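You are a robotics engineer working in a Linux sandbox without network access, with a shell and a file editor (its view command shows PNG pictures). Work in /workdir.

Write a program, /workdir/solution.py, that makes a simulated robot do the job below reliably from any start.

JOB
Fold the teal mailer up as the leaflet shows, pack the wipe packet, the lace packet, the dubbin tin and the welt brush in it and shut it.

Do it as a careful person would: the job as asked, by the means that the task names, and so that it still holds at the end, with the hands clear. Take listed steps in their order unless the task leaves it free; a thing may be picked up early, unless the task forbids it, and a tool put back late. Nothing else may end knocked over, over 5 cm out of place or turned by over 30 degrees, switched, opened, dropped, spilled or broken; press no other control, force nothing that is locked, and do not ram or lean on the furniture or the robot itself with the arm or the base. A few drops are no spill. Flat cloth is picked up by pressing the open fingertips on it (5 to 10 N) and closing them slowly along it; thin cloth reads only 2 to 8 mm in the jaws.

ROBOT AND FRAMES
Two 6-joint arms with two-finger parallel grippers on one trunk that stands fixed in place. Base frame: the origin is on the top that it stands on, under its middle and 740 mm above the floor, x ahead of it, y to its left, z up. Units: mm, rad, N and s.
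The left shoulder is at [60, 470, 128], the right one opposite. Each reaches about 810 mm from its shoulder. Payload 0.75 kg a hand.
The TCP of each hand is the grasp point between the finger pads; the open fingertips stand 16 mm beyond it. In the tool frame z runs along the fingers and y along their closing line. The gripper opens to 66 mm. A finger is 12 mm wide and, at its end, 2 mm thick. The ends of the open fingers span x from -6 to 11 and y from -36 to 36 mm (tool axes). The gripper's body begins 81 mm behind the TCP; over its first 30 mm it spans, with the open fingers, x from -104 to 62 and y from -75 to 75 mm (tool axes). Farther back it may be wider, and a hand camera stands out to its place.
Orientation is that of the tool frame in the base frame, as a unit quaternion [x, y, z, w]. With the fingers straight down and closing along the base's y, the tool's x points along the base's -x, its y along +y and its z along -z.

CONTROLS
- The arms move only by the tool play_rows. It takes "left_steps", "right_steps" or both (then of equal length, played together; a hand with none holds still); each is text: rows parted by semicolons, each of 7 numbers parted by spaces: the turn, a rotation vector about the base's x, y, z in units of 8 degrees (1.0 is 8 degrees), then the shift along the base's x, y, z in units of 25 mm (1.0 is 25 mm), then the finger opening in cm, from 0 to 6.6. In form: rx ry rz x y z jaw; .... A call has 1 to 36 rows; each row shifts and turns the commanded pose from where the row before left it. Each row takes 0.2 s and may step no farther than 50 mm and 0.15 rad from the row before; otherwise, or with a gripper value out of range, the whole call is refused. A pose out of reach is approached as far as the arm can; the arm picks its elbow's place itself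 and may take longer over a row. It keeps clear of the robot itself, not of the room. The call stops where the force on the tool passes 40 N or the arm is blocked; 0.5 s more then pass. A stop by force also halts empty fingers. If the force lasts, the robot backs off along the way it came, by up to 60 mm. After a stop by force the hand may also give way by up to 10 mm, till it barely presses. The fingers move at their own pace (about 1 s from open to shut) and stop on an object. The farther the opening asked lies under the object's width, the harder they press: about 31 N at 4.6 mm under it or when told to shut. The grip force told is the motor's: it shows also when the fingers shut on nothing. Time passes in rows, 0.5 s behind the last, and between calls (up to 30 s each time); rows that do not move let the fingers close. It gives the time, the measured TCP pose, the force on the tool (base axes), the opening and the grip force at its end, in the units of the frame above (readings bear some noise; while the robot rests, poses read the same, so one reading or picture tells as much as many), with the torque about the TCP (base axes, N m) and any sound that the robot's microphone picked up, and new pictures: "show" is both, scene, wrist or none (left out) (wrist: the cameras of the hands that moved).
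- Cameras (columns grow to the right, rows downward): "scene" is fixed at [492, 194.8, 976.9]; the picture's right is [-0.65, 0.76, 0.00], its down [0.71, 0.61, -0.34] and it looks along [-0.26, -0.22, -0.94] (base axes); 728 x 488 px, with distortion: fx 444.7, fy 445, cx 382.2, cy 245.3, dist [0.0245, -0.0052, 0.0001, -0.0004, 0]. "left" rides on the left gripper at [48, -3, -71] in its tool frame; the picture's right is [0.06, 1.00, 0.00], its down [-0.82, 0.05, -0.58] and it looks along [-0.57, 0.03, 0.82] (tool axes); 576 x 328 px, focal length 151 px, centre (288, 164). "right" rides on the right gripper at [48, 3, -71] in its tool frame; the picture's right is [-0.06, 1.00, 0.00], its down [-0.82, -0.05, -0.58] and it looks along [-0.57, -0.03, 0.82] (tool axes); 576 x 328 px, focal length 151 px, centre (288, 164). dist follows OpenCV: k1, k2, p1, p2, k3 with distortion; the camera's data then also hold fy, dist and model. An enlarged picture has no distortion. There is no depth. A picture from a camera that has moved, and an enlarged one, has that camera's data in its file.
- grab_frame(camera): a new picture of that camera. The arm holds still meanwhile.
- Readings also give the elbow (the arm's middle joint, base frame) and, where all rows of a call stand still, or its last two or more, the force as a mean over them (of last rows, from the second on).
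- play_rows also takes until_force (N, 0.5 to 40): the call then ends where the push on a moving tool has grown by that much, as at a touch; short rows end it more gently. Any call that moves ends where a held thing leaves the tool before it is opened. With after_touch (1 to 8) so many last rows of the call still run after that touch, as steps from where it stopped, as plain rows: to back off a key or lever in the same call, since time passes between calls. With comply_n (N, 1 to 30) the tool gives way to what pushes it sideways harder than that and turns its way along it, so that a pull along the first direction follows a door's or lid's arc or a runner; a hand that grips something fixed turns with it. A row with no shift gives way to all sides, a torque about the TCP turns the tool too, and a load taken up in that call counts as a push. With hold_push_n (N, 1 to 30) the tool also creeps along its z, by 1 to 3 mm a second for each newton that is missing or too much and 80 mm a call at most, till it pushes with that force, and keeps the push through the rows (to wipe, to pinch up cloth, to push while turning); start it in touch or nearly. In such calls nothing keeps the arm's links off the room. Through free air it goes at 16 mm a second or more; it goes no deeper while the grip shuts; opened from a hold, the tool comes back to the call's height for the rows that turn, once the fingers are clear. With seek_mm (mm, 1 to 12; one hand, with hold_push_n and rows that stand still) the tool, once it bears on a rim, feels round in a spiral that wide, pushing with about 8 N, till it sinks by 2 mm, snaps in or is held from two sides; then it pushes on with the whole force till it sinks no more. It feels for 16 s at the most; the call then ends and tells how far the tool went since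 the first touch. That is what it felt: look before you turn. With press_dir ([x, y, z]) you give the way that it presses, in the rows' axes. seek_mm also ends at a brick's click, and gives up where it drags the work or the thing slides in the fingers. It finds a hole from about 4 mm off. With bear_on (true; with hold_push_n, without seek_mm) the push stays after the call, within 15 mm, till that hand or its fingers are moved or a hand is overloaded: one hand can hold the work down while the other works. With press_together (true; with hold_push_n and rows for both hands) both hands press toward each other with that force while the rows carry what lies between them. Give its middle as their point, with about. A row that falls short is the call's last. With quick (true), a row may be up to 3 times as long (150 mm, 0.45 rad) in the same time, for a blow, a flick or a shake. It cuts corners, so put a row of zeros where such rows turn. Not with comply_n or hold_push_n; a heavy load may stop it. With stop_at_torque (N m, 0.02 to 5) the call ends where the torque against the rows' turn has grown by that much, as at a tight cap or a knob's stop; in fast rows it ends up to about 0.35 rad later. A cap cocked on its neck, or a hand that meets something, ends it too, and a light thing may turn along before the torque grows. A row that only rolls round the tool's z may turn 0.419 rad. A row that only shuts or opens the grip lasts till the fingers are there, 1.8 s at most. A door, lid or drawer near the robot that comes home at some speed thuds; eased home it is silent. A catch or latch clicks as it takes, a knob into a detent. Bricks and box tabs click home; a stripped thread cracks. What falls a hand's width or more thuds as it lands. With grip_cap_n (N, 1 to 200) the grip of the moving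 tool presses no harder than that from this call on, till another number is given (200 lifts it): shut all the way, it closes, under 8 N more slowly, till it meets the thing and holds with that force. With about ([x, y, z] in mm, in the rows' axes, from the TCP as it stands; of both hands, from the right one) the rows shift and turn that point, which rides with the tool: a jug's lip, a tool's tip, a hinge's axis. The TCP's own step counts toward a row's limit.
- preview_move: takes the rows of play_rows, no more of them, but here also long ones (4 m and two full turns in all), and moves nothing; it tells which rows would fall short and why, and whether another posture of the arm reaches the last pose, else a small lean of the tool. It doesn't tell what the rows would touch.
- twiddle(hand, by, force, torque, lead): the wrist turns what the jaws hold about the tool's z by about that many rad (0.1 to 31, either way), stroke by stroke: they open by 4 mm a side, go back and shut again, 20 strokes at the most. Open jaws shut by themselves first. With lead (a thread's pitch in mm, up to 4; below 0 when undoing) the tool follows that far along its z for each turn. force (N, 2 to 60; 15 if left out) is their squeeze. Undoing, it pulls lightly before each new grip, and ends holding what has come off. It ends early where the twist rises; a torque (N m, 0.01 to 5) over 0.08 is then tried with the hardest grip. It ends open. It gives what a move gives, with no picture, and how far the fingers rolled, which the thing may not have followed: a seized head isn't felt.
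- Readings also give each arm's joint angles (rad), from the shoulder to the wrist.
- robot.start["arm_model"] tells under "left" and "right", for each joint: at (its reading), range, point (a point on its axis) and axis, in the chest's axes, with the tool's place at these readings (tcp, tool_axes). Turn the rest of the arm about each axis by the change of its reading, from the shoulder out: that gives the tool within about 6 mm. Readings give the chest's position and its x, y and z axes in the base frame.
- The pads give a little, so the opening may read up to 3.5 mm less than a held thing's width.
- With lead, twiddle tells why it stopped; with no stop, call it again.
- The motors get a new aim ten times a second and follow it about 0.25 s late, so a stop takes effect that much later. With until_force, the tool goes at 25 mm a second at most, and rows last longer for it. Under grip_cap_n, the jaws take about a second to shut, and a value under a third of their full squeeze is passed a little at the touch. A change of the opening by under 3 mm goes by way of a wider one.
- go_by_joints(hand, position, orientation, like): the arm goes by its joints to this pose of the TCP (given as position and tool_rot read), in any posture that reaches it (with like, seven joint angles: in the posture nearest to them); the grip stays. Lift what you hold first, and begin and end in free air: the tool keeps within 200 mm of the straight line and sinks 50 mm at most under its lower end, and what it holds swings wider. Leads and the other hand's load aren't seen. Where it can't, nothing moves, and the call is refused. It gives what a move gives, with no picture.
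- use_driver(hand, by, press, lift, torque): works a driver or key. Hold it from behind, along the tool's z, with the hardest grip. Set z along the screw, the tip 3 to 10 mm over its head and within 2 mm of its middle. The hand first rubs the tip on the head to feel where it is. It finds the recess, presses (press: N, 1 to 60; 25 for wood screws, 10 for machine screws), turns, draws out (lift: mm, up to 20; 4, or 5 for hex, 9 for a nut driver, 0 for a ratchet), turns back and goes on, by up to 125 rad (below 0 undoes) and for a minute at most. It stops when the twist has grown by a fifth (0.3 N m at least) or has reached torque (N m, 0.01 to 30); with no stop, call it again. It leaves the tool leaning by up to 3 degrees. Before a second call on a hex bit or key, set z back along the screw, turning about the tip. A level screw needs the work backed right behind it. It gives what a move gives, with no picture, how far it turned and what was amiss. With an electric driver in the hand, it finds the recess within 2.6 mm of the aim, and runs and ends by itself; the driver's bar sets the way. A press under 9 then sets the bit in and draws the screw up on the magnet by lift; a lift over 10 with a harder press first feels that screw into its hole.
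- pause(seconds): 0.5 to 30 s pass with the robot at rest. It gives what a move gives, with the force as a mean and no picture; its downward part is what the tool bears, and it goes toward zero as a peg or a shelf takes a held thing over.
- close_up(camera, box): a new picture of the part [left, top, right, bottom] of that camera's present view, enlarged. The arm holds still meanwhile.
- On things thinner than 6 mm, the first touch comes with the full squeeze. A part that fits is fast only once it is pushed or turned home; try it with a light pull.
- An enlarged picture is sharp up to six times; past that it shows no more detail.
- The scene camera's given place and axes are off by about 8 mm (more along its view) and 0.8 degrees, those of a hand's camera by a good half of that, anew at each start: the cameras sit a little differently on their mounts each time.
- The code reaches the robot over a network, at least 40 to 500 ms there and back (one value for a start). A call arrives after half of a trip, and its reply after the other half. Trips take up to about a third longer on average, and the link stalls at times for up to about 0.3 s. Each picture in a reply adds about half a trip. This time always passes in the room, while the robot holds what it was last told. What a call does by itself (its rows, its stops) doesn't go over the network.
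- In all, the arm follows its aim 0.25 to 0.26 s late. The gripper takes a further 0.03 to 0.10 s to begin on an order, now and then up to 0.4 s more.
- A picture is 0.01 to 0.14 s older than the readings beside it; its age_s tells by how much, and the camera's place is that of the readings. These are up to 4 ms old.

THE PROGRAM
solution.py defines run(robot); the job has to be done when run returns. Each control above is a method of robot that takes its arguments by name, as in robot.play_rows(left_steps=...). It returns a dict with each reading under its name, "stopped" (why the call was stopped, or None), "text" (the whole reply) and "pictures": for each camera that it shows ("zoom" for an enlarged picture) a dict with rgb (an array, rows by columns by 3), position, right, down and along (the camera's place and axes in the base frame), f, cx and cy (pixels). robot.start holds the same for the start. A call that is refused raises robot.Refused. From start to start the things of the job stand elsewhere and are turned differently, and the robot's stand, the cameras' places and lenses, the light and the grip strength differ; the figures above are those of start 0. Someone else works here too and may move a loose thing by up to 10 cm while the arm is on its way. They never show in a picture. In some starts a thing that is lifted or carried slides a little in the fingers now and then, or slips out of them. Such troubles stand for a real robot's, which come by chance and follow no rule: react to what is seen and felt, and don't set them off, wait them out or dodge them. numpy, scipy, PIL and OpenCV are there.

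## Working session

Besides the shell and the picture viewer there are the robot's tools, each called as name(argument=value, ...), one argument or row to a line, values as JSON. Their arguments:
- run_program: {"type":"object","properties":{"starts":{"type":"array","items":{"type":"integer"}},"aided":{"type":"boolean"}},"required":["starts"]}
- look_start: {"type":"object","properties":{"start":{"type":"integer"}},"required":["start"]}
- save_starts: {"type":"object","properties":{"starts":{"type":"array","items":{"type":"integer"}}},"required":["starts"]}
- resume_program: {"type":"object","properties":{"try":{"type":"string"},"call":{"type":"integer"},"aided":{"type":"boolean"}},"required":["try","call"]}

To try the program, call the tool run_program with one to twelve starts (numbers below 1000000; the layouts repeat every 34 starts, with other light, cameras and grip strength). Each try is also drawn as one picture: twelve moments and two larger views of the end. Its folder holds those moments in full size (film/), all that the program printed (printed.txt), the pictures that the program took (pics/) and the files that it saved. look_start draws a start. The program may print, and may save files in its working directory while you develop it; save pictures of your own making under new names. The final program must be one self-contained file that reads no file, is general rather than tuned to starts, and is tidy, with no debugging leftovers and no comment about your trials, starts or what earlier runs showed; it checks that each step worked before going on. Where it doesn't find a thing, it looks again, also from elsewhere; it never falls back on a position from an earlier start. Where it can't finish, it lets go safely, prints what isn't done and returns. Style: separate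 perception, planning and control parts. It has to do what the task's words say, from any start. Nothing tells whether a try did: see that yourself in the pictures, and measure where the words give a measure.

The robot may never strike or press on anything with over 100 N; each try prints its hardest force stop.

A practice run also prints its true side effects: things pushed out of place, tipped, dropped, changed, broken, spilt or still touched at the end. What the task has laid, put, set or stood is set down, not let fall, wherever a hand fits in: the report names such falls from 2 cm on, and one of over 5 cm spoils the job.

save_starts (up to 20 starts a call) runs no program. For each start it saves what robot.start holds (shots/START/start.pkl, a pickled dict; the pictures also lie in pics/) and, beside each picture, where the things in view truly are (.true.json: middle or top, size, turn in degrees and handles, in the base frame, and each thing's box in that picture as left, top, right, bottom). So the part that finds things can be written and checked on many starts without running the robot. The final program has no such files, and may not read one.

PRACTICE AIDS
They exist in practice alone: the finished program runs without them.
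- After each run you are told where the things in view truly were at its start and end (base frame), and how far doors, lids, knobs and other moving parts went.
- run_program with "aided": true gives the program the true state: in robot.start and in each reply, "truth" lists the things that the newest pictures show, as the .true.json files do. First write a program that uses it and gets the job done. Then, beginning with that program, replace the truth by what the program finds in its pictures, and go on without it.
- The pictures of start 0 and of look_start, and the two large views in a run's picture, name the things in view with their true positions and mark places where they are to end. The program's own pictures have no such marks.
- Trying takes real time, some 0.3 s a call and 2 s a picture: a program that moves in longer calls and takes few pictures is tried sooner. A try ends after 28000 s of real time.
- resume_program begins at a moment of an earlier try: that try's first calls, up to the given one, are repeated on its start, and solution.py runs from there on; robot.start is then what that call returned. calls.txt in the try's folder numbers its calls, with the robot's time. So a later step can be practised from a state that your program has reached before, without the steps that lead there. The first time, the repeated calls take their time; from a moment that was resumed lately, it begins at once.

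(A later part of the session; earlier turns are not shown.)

```bash
cd /workdir && cat kin.py model.py ctl.py
```

```text
import numpy as np
from scipy.spatial.transform import Rotation as Rot
SIDE={'left':1.0,'right':-1.0}
def rx(a): c,s=np.cos(a),np.sin(a); return np.array([[1,0,0],[0,c,-s],[0,s,c]])
def ry(a): c,s=np.cos(a),np.sin(a); return np.array([[c,0,s],[0,1,0],[-s,0,c]])
def rz(a): c,s=np.cos(a),np.sin(a); return np.array([[c,-s,0],[s,c,0],[0,0,1]])
UPPER,FORE,HAND,BEND=305.85,300.0,199.7,1.3748
FLANGE=np.array([[0,0,1.],[0,1,0],[-1,0,0]])
QLO=np.array([-3.054,-1.815,0.035,-3.054,-1.832,-3.054]);QHI=np.array([3.054,1.221,3.106,3.054,2.199,3.054])
def chain(h,q):
    m=-SIDE[h]
    sh=np.array([60,470*SIDE[h],128.])
    R0=rz(m*q[0]); el=sh+R0@ry(q[1]-BEND)[:,0]*UPPER
    R2=R0@ry(q[1]+q[2]-np.pi/2); wr=el+R2[:,0]*FORE
    R3=R2@rx(m*q[3]); R4=R3@ry(q[4]); R=R4@rx(m*q[5])@FLANGE
    pts=np.array([sh,sh,el,wr,wr,wr]); ax=np.array([[0,0,m],R0[:,1],R0[:,1],m*R2[:,0],R3[:,1],m*R4[:,0]])
    return wr+R[:,2]*HAND,R,pts,ax
def fk(h,q): return chain(h,q)[:2]
def jac(h,q):
    p,R,pts,ax=chain(h,q); return np.r_[np.cross(ax,p-pts).T,ax.T]
def ik(h,p,R,near):
    m=-SIDE[h]
    w=p-R[:,2]*HAND-np.array([60,470*SIDE[h],128.])
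    d=np.linalg.norm(w)
    if d>UPPER+FORE-0.5: return None
    q0=m*np.arctan2(w[1],w[0]); e=np.arctan2(w[2],np.hypot(w[0],w[1]))
    a=np.arccos((UPPER**2+d*d-FORE**2)/(2*UPPER*d)); b=np.arccos((FORE**2+d*d-UPPER**2)/(2*FORE*d))
    q1=BEND-(e+a); q2=np.pi/2-q1-(e-b)
    W=(rz(m*q0)@ry(q1+q2-np.pi/2)).T@R@FLANGE.T
    best=None
    for s in (1,-1):
        q4=s*np.arccos(np.clip(W[0,0],-1,1)); q3=np.arctan2(s*W[1,0],-s*W[2,0]); q5=np.arctan2(s*W[0,1],s*W[0,2])
        q=np.array([q0,q1,q2,m*q3,q4,m*q5])
        q[[3,5]]+=2*np.pi*np.round((near-q)[[3,5]]/(2*np.pi))
        if best is None or np.abs(q-near).sum()<np.abs(best-near).sum(): best=q
    return best
def qof(r,h): return np.delete(np.array(r[h+'_joint angles'],float),2)
import numpy as np, cv2
from scipy.spatial.transform import Rotation as Rot
CARD=3.0
def _panels():
    P={}
    def add(name,parent,pivot,axis,outline): P[name]=dict(parent=parent,pivot=np.array([*pivot,CARD/2]),axis=np.array([*axis,0.]),outline=np.array(outline,float))
    notch=[(119.7-11*np.sin(a),11*np.cos(a)) for a in np.linspace(0,np.pi,7)]
    add('floor',None,(0,0),(1,0),[(59,-98.2),(59,98.2),(-59,98.2),(-59,-98.2)])
    add('front','floor',(59,0),(0,-1),[(59,-95),(59,95),(119.7,95)]+notch+[(119.7,-95)])
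    add('back','floor',(-59,0),(0,1),[(-59,-95),(-59,95),(-120.4,95),(-120.4,-95)])
    add('lid','back',(-120.4,0),(0,1),[(-120.4,-87.6),(-120.4,87.6),(-235,87.6),(-235,-87.6)])
    add('tuck','lid',(-235,0),(0,1),[(-235,-82.3),(-235,82.3),(-268,82.3),(-279,79.4),(-287,71.3),(-290,60.3),(-290,-60.3),(-287,-71.3),(-279,-79.4),(-268,-82.3)])
    for s,t in ((1,'+'),(-1,'-')):
        def side(name,parent,y,outline): add(name+t,parent,(0,s*y),(s,0),[(a,s*b) for a,b in outline])
        ear=[(62.5,95),(118.2,95),(116,124.8),(101.9,149.4),(66.5,149.4),(62.5,145.4)]
        side('front ear','front',95,ear)
        side('back ear','back',95,[(-a,b) for a,b in ear])
        side('outer','floor',98.2,[(-59,98.2),(59,98.2),(60.4,104),(60.4,159.4),(-60.4,159.4),(-60.4,104)])
        side('top','outer'+t,159.4,[(-56.4,159.4),(56.4,159.4),(56.4,166.1),(-56.4,166.1)])
        side('inner','top'+t,166.1,[(-56.4,166.1),(56.4,166.1),(53.3,224.4),(42,224.4),(40,226),(22,226),(20,224.4),(-20,224.4),(-22,226),(-40,226),(-42,224.4),(-53.3,224.4)])
        side('wing','lid',87.6,[(-123.3,87.6),(-228,87.6),(-210,138.6),(-171.3,138.6),(-149,125.5),(-135,113),(-126,100)])
    return P
PANELS=_panels()
SLOTS=[np.array([(a*18.7,b*89.2),(a*43.4,b*89.2),(a*43.4,b*93.9),(a*18.7,b*93.9)]) for a in (1,-1) for b in (1,-1)]
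def fold(angles):
    """4x4 placement of each panel in the mailer's frame, for crease angles in degrees"""
    F={}
    for n,p in PANELS.items():
        T=np.eye(4)
        if p['parent']:
            a=np.radians(angles.get(n,0.));k=p['axis'];K=np.array([[0,0,k[1]],[0,0,-k[0]],[-k[1],k[0],0]])
            T[:3,:3]+=np.sin(a)*K+(1-np.cos(a))*K@K;T[:3,3]=p['pivot']-T[:3,:3]@p['pivot'];T=F[p['parent']]@T
        F[n]=T
    return F
def inside(poly,xy):
    a,b=poly[:,None],np.roll(poly,-1,0)[:,None];x,y=xy[:,0],xy[:,1]
    dy=b[...,1]-a[...,1]
    cross=((a[...,1]>y)!=(b[...,1]>y))&(x<a[...,0]+(y-a[...,1])*(b[...,0]-a[...,0])/np.where(dy==0,1,dy))
    return cross.sum(0)%2==1
NAMES=list(PANELS)
def _samples(step=4.0):
    S=[]
    for k,(n,p) in enumerate(PANELS.items()):
        for poly,hole in [(p['outline'],False)]+[(s,True) for s in SLOTS if n=='floor']:
            for a,b in zip(poly,np.roll(poly,-1,0)):
                L=np.linalg.norm(b-a);t=(b-a)/L;m=max(1,int(L/step))
                if L<3: continue
                nrm=np.array([-t[1],t[0]])
                if inside(poly,((a+b)/2+0.2*nrm)[None])[0]!=hole: nrm=-nrm
                for f in (np.arange(m)+.5)/m:
                    x=a+(b-a)*f
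                    gap=[d for d in (0.3,5) if any(inside(o['outline'],(x+d*nrm)[None])[0] for o in PANELS.values())] if not hole else [5]
                    S.append([k,*x,*t,*nrm,0.3 in gap,len(gap)>0])
    return np.array(S,float)
SAMPLES=_samples()
class View:
    def __init__(s,pic):
        s.rgb=pic['rgb'];s.f=pic['f'];s.fy=pic.get('fy',pic['f']);s.c=np.array([pic['cx'],pic['cy']]);s.dist=pic.get('dist')
        s.T=np.eye(4);s.T[:3,:3]=Rot.from_matrix(np.c_[pic['right'],pic['down'],pic['along']]).as_matrix();s.T[:3,3]=pic['position']
        im=cv2.GaussianBlur(s.rgb.astype(np.float32),(0,0),0.8)
        s.im=im; s.teal=(im[...,1]-im[...,0])/(im[...,1]+im[...,0]+20)
    def project(s,P,T):
        d=(P-T[:3,3])@T[:3,:3];xy=d[...,:2]/np.maximum(d[...,2:],1e-3)
        if s.dist is not None:
            r2=np.minimum((xy**2).sum(-1,keepdims=True),3);xy=xy*(1+s.dist[0]*r2+s.dist[1]*r2*r2)
        return xy*[s.f,s.fy]+s.c-0.5,d[...,2]
def pose(p,R):
    T=np.eye(4);T[:3,:3]=R;T[:3,3]=p;return T
def twist(x): return pose(x[:3],Rot.from_rotvec(x[3:6]).as_matrix())
def put(T,P): return P@T[:3,:3].T+T[:3,3]
def edge_points(F,eye,angles):
    """visible outline samples (indices), and the side of the card that faces the eye"""
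    k=SAMPLES[:,0].astype(int);FF=np.array([F[n] for n in NAMES])
    loc=np.einsum('kji,kj->ki',FF[:,:3,:3],eye-FF[:,:3,3])
    z=np.where(loc[:,2]>CARD/2,CARD,0.)[k]
    P=place(FF,np.arange(len(k)),z)
    ray=P-eye;ray/=np.linalg.norm(ray,axis=1)[:,None]
    ok=(np.abs((FF[k,:3,2]*ray).sum(1))>0.15)&(SAMPLES[:,7]==0)
    for j,n in enumerate(NAMES):
        L=(P-FF[j,:3,3])@FF[j,:3,:3];a,b=L[:,2]-CARD/2,loc[j,2]-CARD/2
        m=ok&(k!=j)&(a*b<0)&(np.abs(a)>1)
        if m.any():
            t=(a[m]/(a[m]-b))[:,None];ok[np.flatnonzero(m)[inside(PANELS[n]['outline'],(L[m]*(1-t)+loc[j]*t)[:,:2])]]=False
    return np.flatnonzero(ok),z[ok]
def place(FF,idx,z,off=0):
    S=SAMPLES[idx];k=S[:,0].astype(int)
    return np.einsum('nij,nj->ni',FF[k,:3],np.c_[S[:,1:3]+off,z,np.ones(len(k))])
def find_edges(v,C,F,angles,reach):
    """C: camera in the mailer's frame; reach in mm"""
    idx,z=edge_points(F,C[:3,3],angles);FF=np.array([F[n] for n in NAMES]);S=SAMPLES[idx]
    u,d=v.project(place(FF,idx,z),C);t=v.project(place(FF,idx,z,S[:,3:5]),C)[0]-u;o=v.project(place(FF,idx,z,S[:,5:7]),C)[0]-u
    n=np.c_[-t[:,1],t[:,0]];n/=np.linalg.norm(n,axis=1)[:,None]+1e-9;n*=np.sign((n*o).sum(1))[:,None]
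    H,W=v.teal.shape
    ok=(d>20)&(u[:,0]>3)&(u[:,0]<W-4)&(u[:,1]>3)&(u[:,1]<H-4)
    if reach>2.6: ok&=S[:,8]==0
    idx,z,u,n,d=idx[ok],z[ok],u[ok],n[ok],d[ok]
    if not len(idx): return idx,z,u,n,d
    r=np.clip(reach*v.f/d,2.5,70);m=int(r.max())+3;ss=np.arange(-m,m+1)
    X=(u[:,None]+n[:,None]*ss[None,:,None]).astype(np.float32)
    pr=cv2.remap(v.im,X[...,0],X[...,1],cv2.INTER_LINEAR,borderMode=cv2.BORDER_REPLICATE)
    te=(pr[...,1]-pr[...,0])/(pr[...,1]+pr[...,0]+20);lin=pr[...,1]-pr[...,0]
    g=np.zeros_like(te);g[:,1:-1]=lin[:,:-2]-lin[:,2:]
    good=np.zeros(te.shape,bool);good[:,2:-2]=(te[:,:-4]>0.13)&(te[:,4:]<te[:,:-4]-0.12)&(g[:,2:-2]>=g[:,1:-3])&(g[:,2:-2]>=g[:,3:-1])&(g[:,2:-2]>4)
    # the table, or the card's brown cut, must lie beyond the edge
    beyond=np.minimum.reduce([np.roll(te,-j,1) for j in (2,3,4)]) if m>6 else np.roll(te,-2,1)
    good&=(beyond<(-0.035 if reach>2.6 else 0.1))&(np.abs(ss)<=r[:,None])
    sc=np.where(good,np.sqrt(np.abs(g))*(1.5-np.abs(ss)/r[:,None]),0);j=sc.argmax(1);i=np.arange(len(j));ok=sc[i,j]>0
    j=np.clip(j,1,2*m-1);a,b,c=g[i,j-1],g[i,j],g[i,j+1];sub=np.clip((a-c)/np.minimum(2*(a-2*b+c),-1e-6),-.5,.5)
    hit=u+n*(ss[j]+sub)[:,None]
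    return idx[ok],z[ok],hit[ok],n[ok],d[ok]
def fit(views,state,sigma,reaches=(25,18,12,8,5,3,2,1.5),x0=None):
    """state(x) -> (camera poses in the mailer's frame, crease angles); x has a zero-mean prior of width sigma"""
    sigma=np.asarray(sigma,float);x=np.zeros(len(sigma)) if x0 is None else x0.copy()
    for reach in reaches:
        Cs,ang=state(x);F=fold(ang);M=[find_edges(v,C,F,ang,reach) for v,C in zip(views,Cs)]
        def res(x):
            Cs,ang=state(x);F=fold(ang);FF=np.array([F[n] for n in NAMES])
            return np.concatenate([((v.project(place(FF,idx,z),C)[0]-hit)*n).sum(1)*d/v.f for v,C,(idx,z,hit,n,d) in zip(views,Cs,M)])
        r=res(x);J=np.array([(res(x+e*1e-2)-r)/1e-2 for e in np.diag(sigma)]).T.reshape(len(r),len(x))
        sc=reach/5;dx=np.zeros(len(x))
        for it in range(6):
            e=r+J@dx;w=1/(1+(e/(sc*(3 if it<2 else 1)))**2)/max(sc,0.5)**2/4
            A=J.T@(J*w[:,None])+np.eye(len(x));dx=-np.linalg.solve(A,J.T@(w*r)+x/sigma)
        x=x+dx*sigma
    e=r+J@dx
    return x,dict(n=int((np.abs(e)<0.7).sum()),rms=float(np.median(np.abs(e))) if len(e) else 9,cov=np.linalg.inv(A)*np.outer(sigma,sigma),M=M)
def draw(v,C,ang,M=None,k=1):
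    im=cv2.resize(np.ascontiguousarray(v.rgb[:,:,::-1]),None,fx=k,fy=k,interpolation=cv2.INTER_CUBIC);F=fold(ang);idx,z=edge_points(F,C[:3,3],ang)
    u,d=v.project(place(np.array([F[n] for n in NAMES]),idx,z),C)
    for p in u[(d>10)&(np.abs(u).max(1)<5000)]: cv2.circle(im,tuple(np.int32((p+.5)*k)),1,(0,255,255),-1)
    if M is not None:
        for p in M[2]: cv2.circle(im,tuple(np.int32((p+.5)*k)),1,(255,0,255),-1)
    return im
HANDS=('left','right')
TIP=16.0
PLAY=np.array([3.5,10.5,8.5,4,4.5,3])/1000
STIFF=np.array([45,265,227,25,70,10.])
EASY=np.array([.9,.3,1.2,0,1.6,0])
class Stuck(Exception): pass
def unit(v):
    v=np.asarray(v,float); return v/np.linalg.norm(v)
def frame(z,y):
    z=unit(z); y=np.asarray(y,float); y=unit(y-z*(y@z)); return np.c_[np.cross(y,z),y,z]
def inv(T): return pose(-T[:3,:3].T@T[:3,3],T[:3,:3].T)
def rotvec(R): return Rot.from_matrix(R).as_rotvec()
def blend(A,B,t): return pose(A[:3,3]+(B[:3,3]-A[:3,3])*t,Rot.from_rotvec(rotvec(B[:3,:3]@A[:3,:3].T)*t).as_matrix()@A[:3,:3])
CAL_SIGMA=np.array([.008,.01,.01,.03,.03,.03, 2,2,2,.01,.01,.01, 4,4,5,.008,.008,.008])
class Arm:
    def __init__(s,name,reply):
        s.name=name;s.cal=np.zeros(18);s.trim=np.zeros(6);s.lead=np.zeros(6)
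        s.read(reply);s.resync();s.jaw=min(s.width,66)
        s.mount=inv(s.reading)@View(reply['pictures'][name]).T
    def read(s,r):
        h=s.name;s.reading=pose(r[h+'_position'],Rot.from_quat(r[h+'_tool_rot']).as_matrix())
        q=qof(r,h);fine=ik(h,s.reading[:3,3],s.reading[:3,:3],q)
        s.q=fine if fine is not None and np.abs(fine-q).max()<0.02 else q
        s.force=np.array(r[h+'_ft_force']);s.width=r[h+'_gripper_width'];s.grip=r[h+'_grasp_force']
    def base(s,cal):
        sh=pose([60,470*SIDE[s.name],0],np.eye(3));return sh@twist(cal[6:12])@inv(sh)
    def true(s,q=None,cal=None):
        cal=s.cal if cal is None else cal
        return s.base(cal)@pose(*fk(s.name,(s.q if q is None else q)+cal[:6]))
    def camera(s,q=None,cal=None):
        cal=s.cal if cal is None else cal
        return s.true(q,cal)@s.mount@twist(cal[12:])
    def joints(s,T,near):
        T=inv(s.base(s.cal))@T;q=ik(s.name,T[:3,3],T[:3,:3],near)
        return None if q is None else q-s.cal[:6]
    def tip(s): return put(s.true(),np.array([0,0,TIP]))
    def miss(s):
        tips=np.array([[0,s.jaw/2,TIP],[0,-s.jaw/2,TIP]]);return np.linalg.norm(put(s.true(),tips)-put(s.goal,tips),axis=1).max()
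    def resync(s):
        s.cmd=s.reading.copy();s.aim=s.q.copy();s.sent=s.q.copy();s.loaded=s.q.copy();s.goal=s.true();s.lead=np.zeros(6);s.push=np.zeros(4)
    def reach(s,T,near):
        q=s.joints(T,near)
        if q is None or (q<QLO+0.02).any() or (q>QHI-0.02).any(): raise Stuck(f'the {s.name} hand cannot reach {np.round(T[:3,3])} {q}')
        return q
    def path(s,T0,q0,T,swing):
        """joint angles along the straight line to T or, with swing, straight through the joints"""
        if swing:
            q=s.reach(T,EASY);return lambda t:q0+(q-q0)*t
        qs=[q0]
        for t in np.arange(1,9)/8: qs.append(s.reach(blend(T0,T,t),qs[-1]))
        return lambda t:s.reach(blend(T0,T,t),qs[int(round(t*8))])
    def row(s,q,push,jaw):
        """the row that takes the soft joints to q while the fingertips exert the force push"""
        p,R,pts,ax=chain(s.name,q)
        loaded=q+np.cross(ax,p+R[:,2]*TIP+R[:,1]*push[3]-pts)@push[:3]/1000/STIFF
        reach=lambda c:-np.cross(ax,c)[:,2]
        sag=reach(pts[3]-pts)*[0,22,27,0,0,0]/1e6+reach(pts[2]-pts)*[0,28,0,0,0,0]/1e6+reach(R[:,2])*[0,3,4,9,2,0]/1e3
        s.lead=np.clip(s.lead+(loaded-s.loaded)/0.0015,-1,1);s.sent=loaded-sag+s.trim+s.lead*PLAY;C=pose(*fk(s.name,s.sent))
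        s.jaw,s.goal,s.aim,s.loaded,s.push=jaw,s.true(q),q,loaded,push
        return C
    def step(s,C):
        return np.r_[np.degrees(rotvec(C[:3,:3]@s.cmd[:3,:3].T))/8,(C[:3,3]-s.cmd[:3,3])/25]
class Rig:
    def __init__(s,robot):
        s.r=robot;s.last=robot.start;s.arm={h:Arm(h,s.last) for h in HANDS};s.log=[]
    def took(s,r):
        s.last=r
        for a in s.arm.values(): a.read(r)
        return r
    def anchor(s,h,T,like=None):
        a=s.arm[h];q=a.joints(T,a.q if like is None else like);a.cmd=pose(*fk(h,q));q0=a.q
        s.took(s.r.go_by_joints(hand=h,position=[float(v) for v in a.cmd[:3,3]],orientation=[float(v) for v in Rot.from_matrix(a.cmd[:3,:3]).as_quat()],like=[float(v) for v in np.insert(q,2,0)]))
        a.lead=np.sign(q-q0);a.aim=q;a.loaded=q;a.sent=q;a.goal=T
    def move(s,speed=150,turn=0.65,hold=0,**kw):
        """each hand: a Way or a list of them; the lists are played in step"""
        way={h:kw.pop(h) for h in HANDS if h in kw}
        way={h:w if isinstance(w,list) else [w] for h,w in way.items()}
        at={h:(s.arm[h].goal,s.arm[h].push,s.arm[h].jaw,s.arm[h].aim) for h in way};rows={h:[] for h in way}
        for i in range(max(map(len,way.values()))):
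            paths={};n=1
            for h,ws in way.items():
                if ws[min(i,len(ws)-1)].swing: s.arm[h].trim=s.arm[h].trim*0.4
                w=ws[min(i,len(ws)-1)];a=s.arm[h];T0,F0,j0,q0=at[h];T=T0 if w.pose is None else w.pose
                paths[h]=path=a.path(T0,q0,T,w.swing);j=j0 if w.jaw is None else w.jaw
                P=[pose(*fk(h,path(t))) for t in np.linspace(0,1,9)]
                far=max(np.linalg.norm(A[:3,3]-B[:3,3]) for A,B in zip(P,P[1:]))*8;wide=max(np.linalg.norm(rotvec(A[:3,:3]@B[:3,:3].T)) for A,B in zip(P,P[1:]))*8
                n=max(n,w.rows,int(np.ceil(max(far/(w.speed or speed),wide/turn)/0.2-1e-6)))
                paths[h]=(path,F0,j0,np.asarray(w.push,float),j,w.rows);at[h]=(T,np.asarray(w.push,float),j,path(1))
            for h,(path,F0,j0,F,j,slow) in paths.items():
                rows[h]+=[(path(t),F0+(F-F0)*t,j0+(j-j0)*t if slow else j) for t in np.arange(1,n+1)/n]
        for h in way: rows[h]+=[rows[h][-1]]*hold
        return s.play(rows,**kw)
    def play(s,rows,show='none',**kw):
        text={h:[] for h in rows}
        for row in zip(*rows.values()):
            steps={}
            for h,r in zip(rows,row): a=s.arm[h];C=a.row(*r);steps[h]=a.step(C);a.cmd=C
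            parts=int(max(max(np.linalg.norm(d[:3])/1.05,np.linalg.norm(d[3:])/1.95) for d in steps.values()))+1
            for h,d in steps.items(): text[h]+=[' '.join('%.4f'%v for v in [*d/parts,s.arm[h].jaw/10])]*parts
        n=len(text[h])
        for i in range(0,n,36):
            args={h+'_steps':';'.join(t[i:i+36]) for h,t in text.items()}
            r=s.took(s.r.play_rows(**args,**kw,show=show if i+36>=n else 'none'))
            short=[k+': '+str(r[k]) for k in r if 'out of reach' in k]
            if r['stopped'] or short:
                print('  !!',r['stopped'],short)
                for a in s.arm.values():
                    if a.name in rows or r['stopped']: a.resync()
                return False
        for h in rows:
            a=s.arm[h];s.log.append((h,0,a.q,a.sent,a.lead,a.trim,a.force,r[h+'_torque']))
        return True
    def settle(s,*hands,within=0.7):
        """in free air: work the joints through their friction until the fingertips stand where they should"""
        for _ in range(4):
            off=[s.arm[h] for h in hands if s.arm[h].miss()>within]
            if not off: return
            for a in off:
                e=a.aim-a.q;far=np.abs(e)>0.0007;along=a.lead*np.sign(e)>0.9
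                a.trim=a.trim+np.clip(e,-.015,.015)*far*np.where(along,1,.3);a.lead=np.where(far,np.sign(e),a.lead)
            s.play({a.name:[(a.aim,a.push,a.jaw)] for a in off})
class Way:
    def __init__(s,pose=None,jaw=None,speed=None,push=(0,0,0,0),swing=False,rows=0):
        s.pose,s.jaw,s.speed,s.push,s.swing,s.rows=pose,jaw,speed,push,swing,rows
def tool(tip,z,y,finger=0.0):
    """tool pose that puts the point `finger` mm along y from the middle of the fingertips at `tip`"""
    R=frame(z,y);return pose(np.asarray(tip,float)-R@[0,finger,TIP],R)
def solve(res,sigma,x=None,rounds=3):
    x=np.zeros(len(sigma)) if x is None else x
    for it in range(rounds):
        r=res(x);J=np.array([(res(x+e*1e-2)-r)/1e-2 for e in np.diag(sigma)]).T;dx=np.zeros(len(x))
        for k in range(6):
            w=1/(1+((r+J@dx)/2.5)**2) if k else np.ones(len(r))
            dx=-np.linalg.solve(J.T@(J*w[:,None])+np.eye(len(x)),J.T@(w*r)+x/sigma)
        x=x+dx*sigma
    return x
def planar(x): return pose([x[0],x[1],0],rz(x[2]))
LOOKS=[((0,150),(0,-.3),0),((60,170),(.3,-.9),60),((-60,130),(-.2,-.7),-70),((-40,170),(0,-1.2),-120),((40,130),(.1,-.2),100),((0,170),(0,-1.1),170),((-90,140),(0,-.4),30),((70,140),(.5,-.4),-40)]
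def calibrate(rig,M):
    obs=[]
    for (x,y),(dx,dy),roll in LOOKS:
        way={}
        for h,a in rig.arm.items():
            sd=SIDE[h];p=np.array([np.clip(M[0,3],200,300)+x,sd*y+0.5*M[1,3],110])
            way[h]=Way(tool(p,[dx,sd*dy,-1],[0,1,0])@pose([0,0,0],rz(sd*np.radians(roll-40))),66,swing=True)
        try: rig.move(**way,speed=200,turn=0.68,show='wrist')
        except Stuck as e: print(e);continue
        for h,pic in rig.last['pictures'].items():
            a=rig.arm[h];v=View(pic);T=inv(M)@a.true();K=a.mount@twist(a.cal[12:])
            x,i=fit([v],lambda x:([T@twist(x)@K],{}),[12,12,12,.08,.08,.08],reaches=(30,30,25,18,12,8,5,3,2,1.5))
            print(h,i['n'],round(i['rms'],2),x[:3],np.degrees(x[3:]))
            if i['n']>60: obs.append((h,a.q,T@twist(x)@K,K,np.linalg.inv(np.linalg.cholesky(i['cov']+np.diag([.3,.3,.3,.002,.002,.002])**2))))
    def res(x):
        Mi=inv(M@planar(x[36:]));out=[]
        for h,q,C,K,W in obs:
            D=K@inv(C)@Mi@rig.arm[h].camera(q,x[:18] if h=='left' else x[18:36])@inv(K);out.append(W@np.r_[D[:3,3],rotvec(D[:3,:3])])
        return np.concatenate(out)
    x=solve(res,np.r_[CAL_SIGMA,CAL_SIGMA,10,10,.02])
    print('cal rms',res(x).std(),x[36:]*[1,1,57])
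    for h,c in zip(HANDS,(x[:18],x[18:36])):
        a=rig.arm[h];a.cal=c;a.goal=a.true(a.aim);print(h,c/CAL_SIGMA)
    return M@planar(x[36:])
```

```bash
cd /workdir && cat steps.py dev.py e.py
```

```text
HAND_AT={1:'left',-1:'right'}
UP=np.array([0,0,1.])
def sind(a): return np.sin(np.radians(a))
def cosd(a): return np.cos(np.radians(a))
def face(name,angles,X,Y):
    """a point on a panel's printed outside, and the normal that points away from it"""
    F=fold(angles)[name];return put(F,np.array([X,Y,0.])),-F[:3,2]
def slant(heading,dip):
    """tool z and y for fingers that point `dip` below the level; heading 0 is inward from the side, 90 from the front"""
    u=np.array([-sind(heading),-cosd(heading),0]);return u*cosd(dip)-UP*sind(dip),-u*sind(dip)-UP*cosd(dip)
class Job:
    def __init__(s,rig,M): s.rig=rig;s.M=M
    def at(s,side,tip,z,y,jaw=0,finger=0,push=(0,0,0),close=None,**kw):
        """a Way in the mailer's frame, written for the left hand and mirrored for the right; finger +-1 puts that fingertip at tip"""
        m=np.diag([1.,side,1,1]);off=finger*(jaw/2+1);T=s.M@m@tool(tip,z,y,off)@m
        return Way(T,jaw if close is None else close,push=np.r_[s.M[:3,:3]@m[:3,:3]@np.asarray(push,float),off*side],**kw)
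    def go(s,sides,ways,settle=False,**kw):
        sides=np.atleast_1d(sides);ok=s.rig.move(**{HAND_AT[k]:ways(k) if callable(ways) else ways for k in sides},**kw)
        if settle: s.rig.settle(*[HAND_AT[k] for k in sides])
        return ok
    def up(s,side,dz=60,**kw):
        T=s.rig.arm[HAND_AT[side]].goal.copy();T[2,3]+=dz;return Way(T,**kw)
    def away(s,k,X=20,Y=190,h=110):
        s.go(k,lambda k:[s.up(k,max(5,h-put(s.rig.arm[HAND_AT[k]].goal,UP*TIP)[2])),s.at(k,(X,Y,h),-UP,(0,1,0),66,swing=True)])
    def pin(s,k,X,Y,lean=(0,-.35),y=(-1,0,0),force=20,jaw=50):
        W=lambda h,**kw:s.at(k,(X,Y,h),[*lean,-1],y,jaw,**kw)
        s.go(k,[W(100,swing=True),W(15),W(5,speed=25),W(5,push=(0,0,-force),rows=3)],hold=1)
    def nip(s,k,hinge,out,R,angle,press=18,cap=9,low=0.7,meanwhile=None):
        out=np.array([*out,0.]);jaw=min(66,R+7);tilt=np.degrees((3-low)/jaw)
        def W(a,dz=0,f=0,w=jaw,**kw):
            e=out*cosd(a-tilt)+UP*sind(a-tilt);n=out*sind(a-tilt)-UP*cosd(a-tilt)
            return s.at(k,np.r_[hinge,3+dz]+out*(R+2.5-jaw+(jaw-w)/2),n,e,w,-1,push=-UP*f,**kw)
        s.go(k,[W(0,90,swing=True),W(0,12),W(0,5,speed=25)],settle=True)
        s.go(k,[W(0,0,speed=15),W(0,f=press,rows=2)])
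        s.go(k,[W(0,f=press,close=R-8)],hold=2,grip_cap_n=cap)
        s.go(k,[W(a,f=press,w=jaw-3-a/20,close=R-8) for a in np.linspace(0,angle,5)[1:]],turn=0.4);tell(s.rig,s.M,'rolled',[HAND_AT[k]])
        if meanwhile: meanwhile()
        w=jaw-3-angle/20
        s.go(k,[W(angle,1,w=w,close=R-8,rows=2),W(angle,3,w=w,close=66,rows=0),W(angle,4,w=w,close=66)],hold=2,grip_cap_n=200)
        s.go(k,[W(angle,12,w=w,close=66),W(angle/2,70,close=66)])
    def front(s):
        def S(X,h,Y=60,dip=28,f=(0,0,0),jaw=66,**k): return s.at(1,(X,Y,h),*slant(55,dip),jaw,1,push=f,**k)
        def A(a,r=54,f=0,**k): return S(59+r*cosd(a)+2.5*sind(a),1.5+r*sind(a)-2.5*cosd(a),f=(-f*sind(a),0,f*cosd(a)),**k)
        def B(a,r=46,f=0,**k): return A(a,r,f,Y=45,dip=np.interp(a,[60,160],[42,48]),jaw=22,**k)
        s.go(1,[S(150,70,swing=True),S(130,8),S(127,3.5,speed=25)],settle=True)
        def under(): s.go(1,[S(123,2.8,speed=20),S(116.5,2.8,speed=15)]);tell(s.rig,s.M,'under')
        s.nip(-1,(59,65),(1,0),60.7,6,cap=10,meanwhile=under);tell(s.rig,s.M,'off')
        s.pin(-1,-15,20,(.35,-.2),(0,1,0),22)
        s.go(1,[A(5,57),A(14,57,4),A(30,56,4),A(45,56,4)],speed=30);tell(s.rig,s.M,'45')
        s.go(1,[A(20,57),A(9,68),B(8,68,rows=3),B(8,50)],speed=40)
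        s.go(1,[B(a,np.interp(a,[20,50],[50,46]),np.interp(a,[20,60,135,150],[3.5,3.5,3.5,6])) for a in np.linspace(20,168,16)],speed=40);tell(s.rig,s.M,'168')
        s.go(1,[B(172,46,14,rows=2)],speed=40,hold=2);tell(s.rig,s.M,'press')
        s.go(1,[B(a,r,f) for a,r,f in ((165,46,3),(140,46,2),(115,50,1),(98,58,0),(90,75,0),(85,95,0))],speed=60)
    def back_wall(s,k):
        def W(a,lean,jaw=0,f=0,s_=40,**kw):
            F=fold({'back':a,'back ear+':93})['back ear+'];p=put(F,np.array([-59-32,95+s_,1.5]));n=fold({'back':a})['back'][:3,2]
            t=np.cross([0,1,0],p-[-59,p[1],1.5]);return s.at(k,p,(sind(lean),0,-cosd(lean)),(0,1,0),jaw,push=unit(t)*f,**kw)
        s.go(k,[W(0,25,30,s_=110,swing=True),W(0,30,30)],settle=True);s.go(k,W(0,30),hold=1);tell(s.rig,s.M,'ear held')
        for a0,a1 in ((0,30),(30,60),(60,86)):
            s.go(k,[W(a,30-a*.65,f=np.interp(a,[0,12,60],[0,5,3.5])) for a in np.linspace(a0,a1,5)[1:]],speed=40);tell(s.rig,s.M,f'back {a1}')
    def hold_front(s,k):
        def H(r,jaw,a=86,**kw): return s.at(k,(59+r*cosd(a),45,1.5+r*sind(a)),(-cosd(a),-.3,-sind(a)),(-1,0,0),jaw,**kw)
        s.go(k,[H(95,40,swing=True),H(40,40)]);s.go(k,[H(40,0)],hold=1);s.go(k,[H(40,0,push=(0,0,-12),rows=2)])
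    def let_go(s,k,jaw=40):
        s.go(k,[Way(rows=2),Way(jaw=jaw)],hold=3);s.go(k,s.up(k,60))
    def front_ear(s,k):
        def W(e,f=0,dz=0,**kw):
            p,n=face('front ear+',{'front':86,'front ear+':e},59+38,95+44)
            return s.at(k,p+n*6+UP*dz,-UP-n*.2,(-1,0,0),push=-n*f,**kw)
        s.go(k,[W(-65,dz=60,swing=True),W(-65)]+[W(a,f=1.2,speed=60) for a in np.linspace(-45,178,12)]+[W(178,f=3.5,rows=2)],hold=2);tell(s.rig,s.M,'ear')
        s.go(k,[W(a,f=1.2*max(0,a-90)/90) for a in np.linspace(170,80,7)]+[W(80,dz=60)],speed=80)
    def back_ear(s,k):
        def W(e,f=0,R=44,**kw):
            p,n=face('back ear+',{'back ear+':e},-86,95+R)
            return s.at(k,p+n*2,*slant(25,np.interp(e,[60,160],[45,75])),22,1,push=-n*f,**kw)
        s.go(k,[W(45,R=110,swing=True),W(9,R=66)],settle=True);s.go(k,W(11,R=46,speed=30));tell(s.rig,s.M,'under')
        s.go(k,[W(e,1.5,R=np.interp(e,[20,60],[46,42])) for e in np.linspace(18,172,12)]+[W(172,10,42,rows=2)],speed=60,hold=1);tell(s.rig,s.M,'over')
        s.go(k,[W(e,f,R) for e,f,R in ((168,1,42),(145,.5,44),(120,0,52),(105,0,66),(100,0,100))],speed=80)
    def side_way(s,k,o,t,i,f=0,R=45,dip=45,head=20,jaw=0,finger=1,X=5,**kw):
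        p,n=face('inner+',{'outer+':o,'top+':t,'inner+':i},X,166.1+R)
        return s.at(k,p+n*2,*slant(head,dip),jaw,finger,push=-n*f,**kw)
    def side(s,k):
        W=lambda *a,**kw:s.side_way(k,*a,**kw)
        s.go(k,[W(0,0,45,R=120,jaw=22,swing=True),W(0,0,8,R=70,jaw=22)],settle=True);s.go(k,W(0,0,10,R=50,jaw=22,speed=30));tell(s.rig,s.M,'under')
        P=[(0,0,18,1,40,45),(10,3,24,1.3,40,45),(25,5,25,1.3,40,43),(40,7,26,1.3,40,40),(60,9,30,1.2,22,40),(78,12,35,1.2,0,40),(88,16,40,1.5,0,50),(91,20,48,2.2,0,62),(91,21,62,2.2,0,68),(91,22,76,2.2,0,72),(91,22,95,2.2,0,76),(91,22,115,2.2,0,78)]
        s.go(k,[W(o,t,i,f,48,jaw=22,dip=d,head=np.interp(i,[35,76],[20,0])) for o,t,i,f,j,d in P],speed=50);tell(s.rig,s.M,'over',[HAND_AT[k]])
        s.go(k,[W(o,t,i,R=R,jaw=22,dip=75,head=0) for o,t,i,R in ((88,18,98,48),(78,12,80,50),(62,8,68,58),(52,5,60,75),(45,5,50,95))],speed=60);tell(s.rig,s.M,'rest',[HAND_AT[k]])
    def straddle(s,k,X=15):
        W=lambda *a,**kw:s.side_way(k,*a,**{**dict(R=44,dip=85,head=0,jaw=66,finger=-1,X=X),**kw})
        P=lambda h,jaw,Y=100.7,**kw:s.at(k,(X,Y,h),*slant(0,88),jaw,1,**kw)
        s.go(k,[W(46,5,100,R=20,swing=True)] if 0 else [s.at(k,(X,150,135),*slant(0,85),66,-1,swing=True),W(40,5,45)]);tell(s.rig,s.M,'ready')
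        s.go(k,[W(o,t,i,f) for o,t,i,f in ((50,5,62,0),(65,10,68,.5),(80,15,74,1),(91,20,80,1.5),(91,22,100,2),(91,24,120,2))],speed=50);tell(s.rig,s.M,'down')
        for jaw in (40,28,18,12):
            s.go(k,[P(24,jaw,rows=3)],speed=40);tell(s.rig,s.M,f'jaw {jaw} g{s.rig.last["left_grasp_force"]}')
        s.go(k,[P(24,9,close=0)],hold=2);tell(s.rig,s.M,f'shut g{s.rig.last["left_grasp_force"]}')
        s.rig.r.close_up(camera='scene',box=[420,190,540,290])
        s.go(k,[P(24,9,close=0,push=(0,0,-20),rows=3)],hold=2);tell(s.rig,s.M,f'press');print(s.rig.last['text'])
        s.go(k,[P(24,9,close=0,rows=2),P(24,30,Y=110,rows=3)],hold=2);tell(s.rig,s.M,f'open')
import pickle,os,time
np.set_printoptions(precision=1,suppress=True,linewidth=200)
def true_M(r):
    m=[t for t in r['truth'] if t['name']=='teal mailer'][0];return planar([*m['centre'][:2],np.radians(m['yaw']-90)])
def vs(v,d=1): return '('+' '.join('%.*f'%(d,x) for x in v)+')'
def true_angles(r):
    A={}
    for t in r.get('truth',[]):
        if 'now' in t:
            n=t['name'][12:];sd='+' if 'right' in n else '-' if 'left' in n else ''
            n=n.replace('right ','').replace('left ','').replace(' wall','').replace('wall ','').replace('lid w','w').replace(' flap','')
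            A[n+sd]=t['now']
    return A
def tell(rig,M=None,msg="",hands=HANDS,watch=None):
    T={t['name']:t for t in rig.last.get('truth',[])};m=T.get('teal mailer')
    s=f"{msg} #{rig.r._n-1}"
    for h in hands:
        a=rig.arm[h];Mi=inv(M) if M is not None else np.eye(4)
        s+=f" {h[0]}{vs(put(Mi,a.tip()),0)} e{vs(Mi[:3,:3]@(a.true()[:3,3]-a.goal[:3,3]),0)} F{vs(Mi[:3,:3]@a.force,0)} w{a.width:.0f}"
    if m: s+=f" | {vs(m['centre'],0)} {m['yaw']:.0f} {m['tilt']} "
    A=true_angles(rig.last);ch={n:v for n,v in A.items() if abs(v-TOLD.get(n,0))>0.9};TOLD.update(ch)
    s+=' '.join(f"{n.replace('front ','f').replace('back ','b')}={v:.0f}" for n,v in sorted(ch.items()))
    for key in rig.last:
        if 'sound' in key or 'hear' in key: s+=f' {key}:{rig.last[key]}'
    print(s)
def save(name,rig,*extra):
    pickle.dump(({h:a.__dict__ for h,a in rig.arm.items()},extra,rig.log),open(name+'.pkl','wb'))
    print('SAVED',name,'at call',rig.r._n-1,'t',rig.last['time_s'])
def restore(path,robot):
    arms,extra,log=pickle.load(open(path,'rb'));rig=Rig.__new__(Rig);rig.r=robot;rig.last=robot.start;rig.log=[];rig.arm={}
    for h,d in arms.items(): a=Arm.__new__(Arm);a.__dict__.update(d);rig.arm[h]=a;a.__dict__.setdefault('push',np.zeros(4));a.__dict__.setdefault('trim',np.zeros(6));a.__dict__.setdefault('loaded',a.aim)
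    return rig,*extra
def quiet(run):
    def wrapped(robot):
        import builtins,traceback
        f=open('log.txt','w');p=builtins.print
        builtins.print=lambda *a,**k:p(*a,file=f,flush=True)
        try: run(robot)
        except Exception: f.write(traceback.format_exc());p(traceback.format_exc()[-600:])
        builtins.print=p;f.close()
    wrapped.inner=run;return wrapped
def locate(rig,M,SC,half=270):
    v0=View(pickle.load(open('/workdir/shots/23/start.pkl','rb'))['pictures']['scene'])
    u,d=v0.project(put(M,np.array([-40,0,20])),SC);r=half*v0.f/d
    v=View(rig.r.close_up(camera='scene',box=[int(max(0,u[0]-r)),int(max(0,u[1]-r*.8)),int(min(728,u[0]+r)),int(min(488,u[1]+r*.8))])['pictures']['zoom'])
    C=SC@inv(v0.T)@v.T;A=ANG;A.update(true_angles(rig.last))
    x,i=fit([v],lambda x:([inv(M@planar(x))@C],A),[8,8,.05],reaches=(12,8,5,3,2,1.5))
    M=M@planar(x);print('  at',vs(M[:2,3]),'%.1f'%np.degrees(rotvec(M[:3,:3])[2]),i['n'])
    return M
ANG={};TOLD={}
@quiet
def run(robot):
    rig,M,SC=restore('/workdir/runs/008_start23/cal.pkl',robot);J=Job(rig,M)
    def loc(): ANG.update(TOLD);J.M=locate(rig,J.M,SC)
    J.away([1,-1],Y=230)
    for k in (1,-1):
        loc();J.nip(k,(0,166.1),(0,1),58.3,48);J.away(k,Y=230)
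        loc();J.nip(k,(-86,95),(0,1),54.4,50);J.away(k,Y=230)
    for k in (1,-1):
        loc();J.pin(-k,-25,25);J.back_ear(k);tell(rig,J.M,'bear',[]);J.away([1,-1],Y=230)
    loc();save('a',rig,J.M,SC);J.front();tell(rig,J.M,'front',[]);J.away([1,-1],Y=230)
    for k in (1,-1):
        loc();J.hold_front(-k);J.front_ear(k);J.let_go(-k);tell(rig,J.M,'ear',[]);J.away([1,-1],Y=230)
    loc();save('b',rig,J.M,SC)
    J.pin(-1,-10,36,(0,-.3));J.side(1);J.away([1,-1],Y=250,h=160);loc();save('c',rig,J.M,SC)
```

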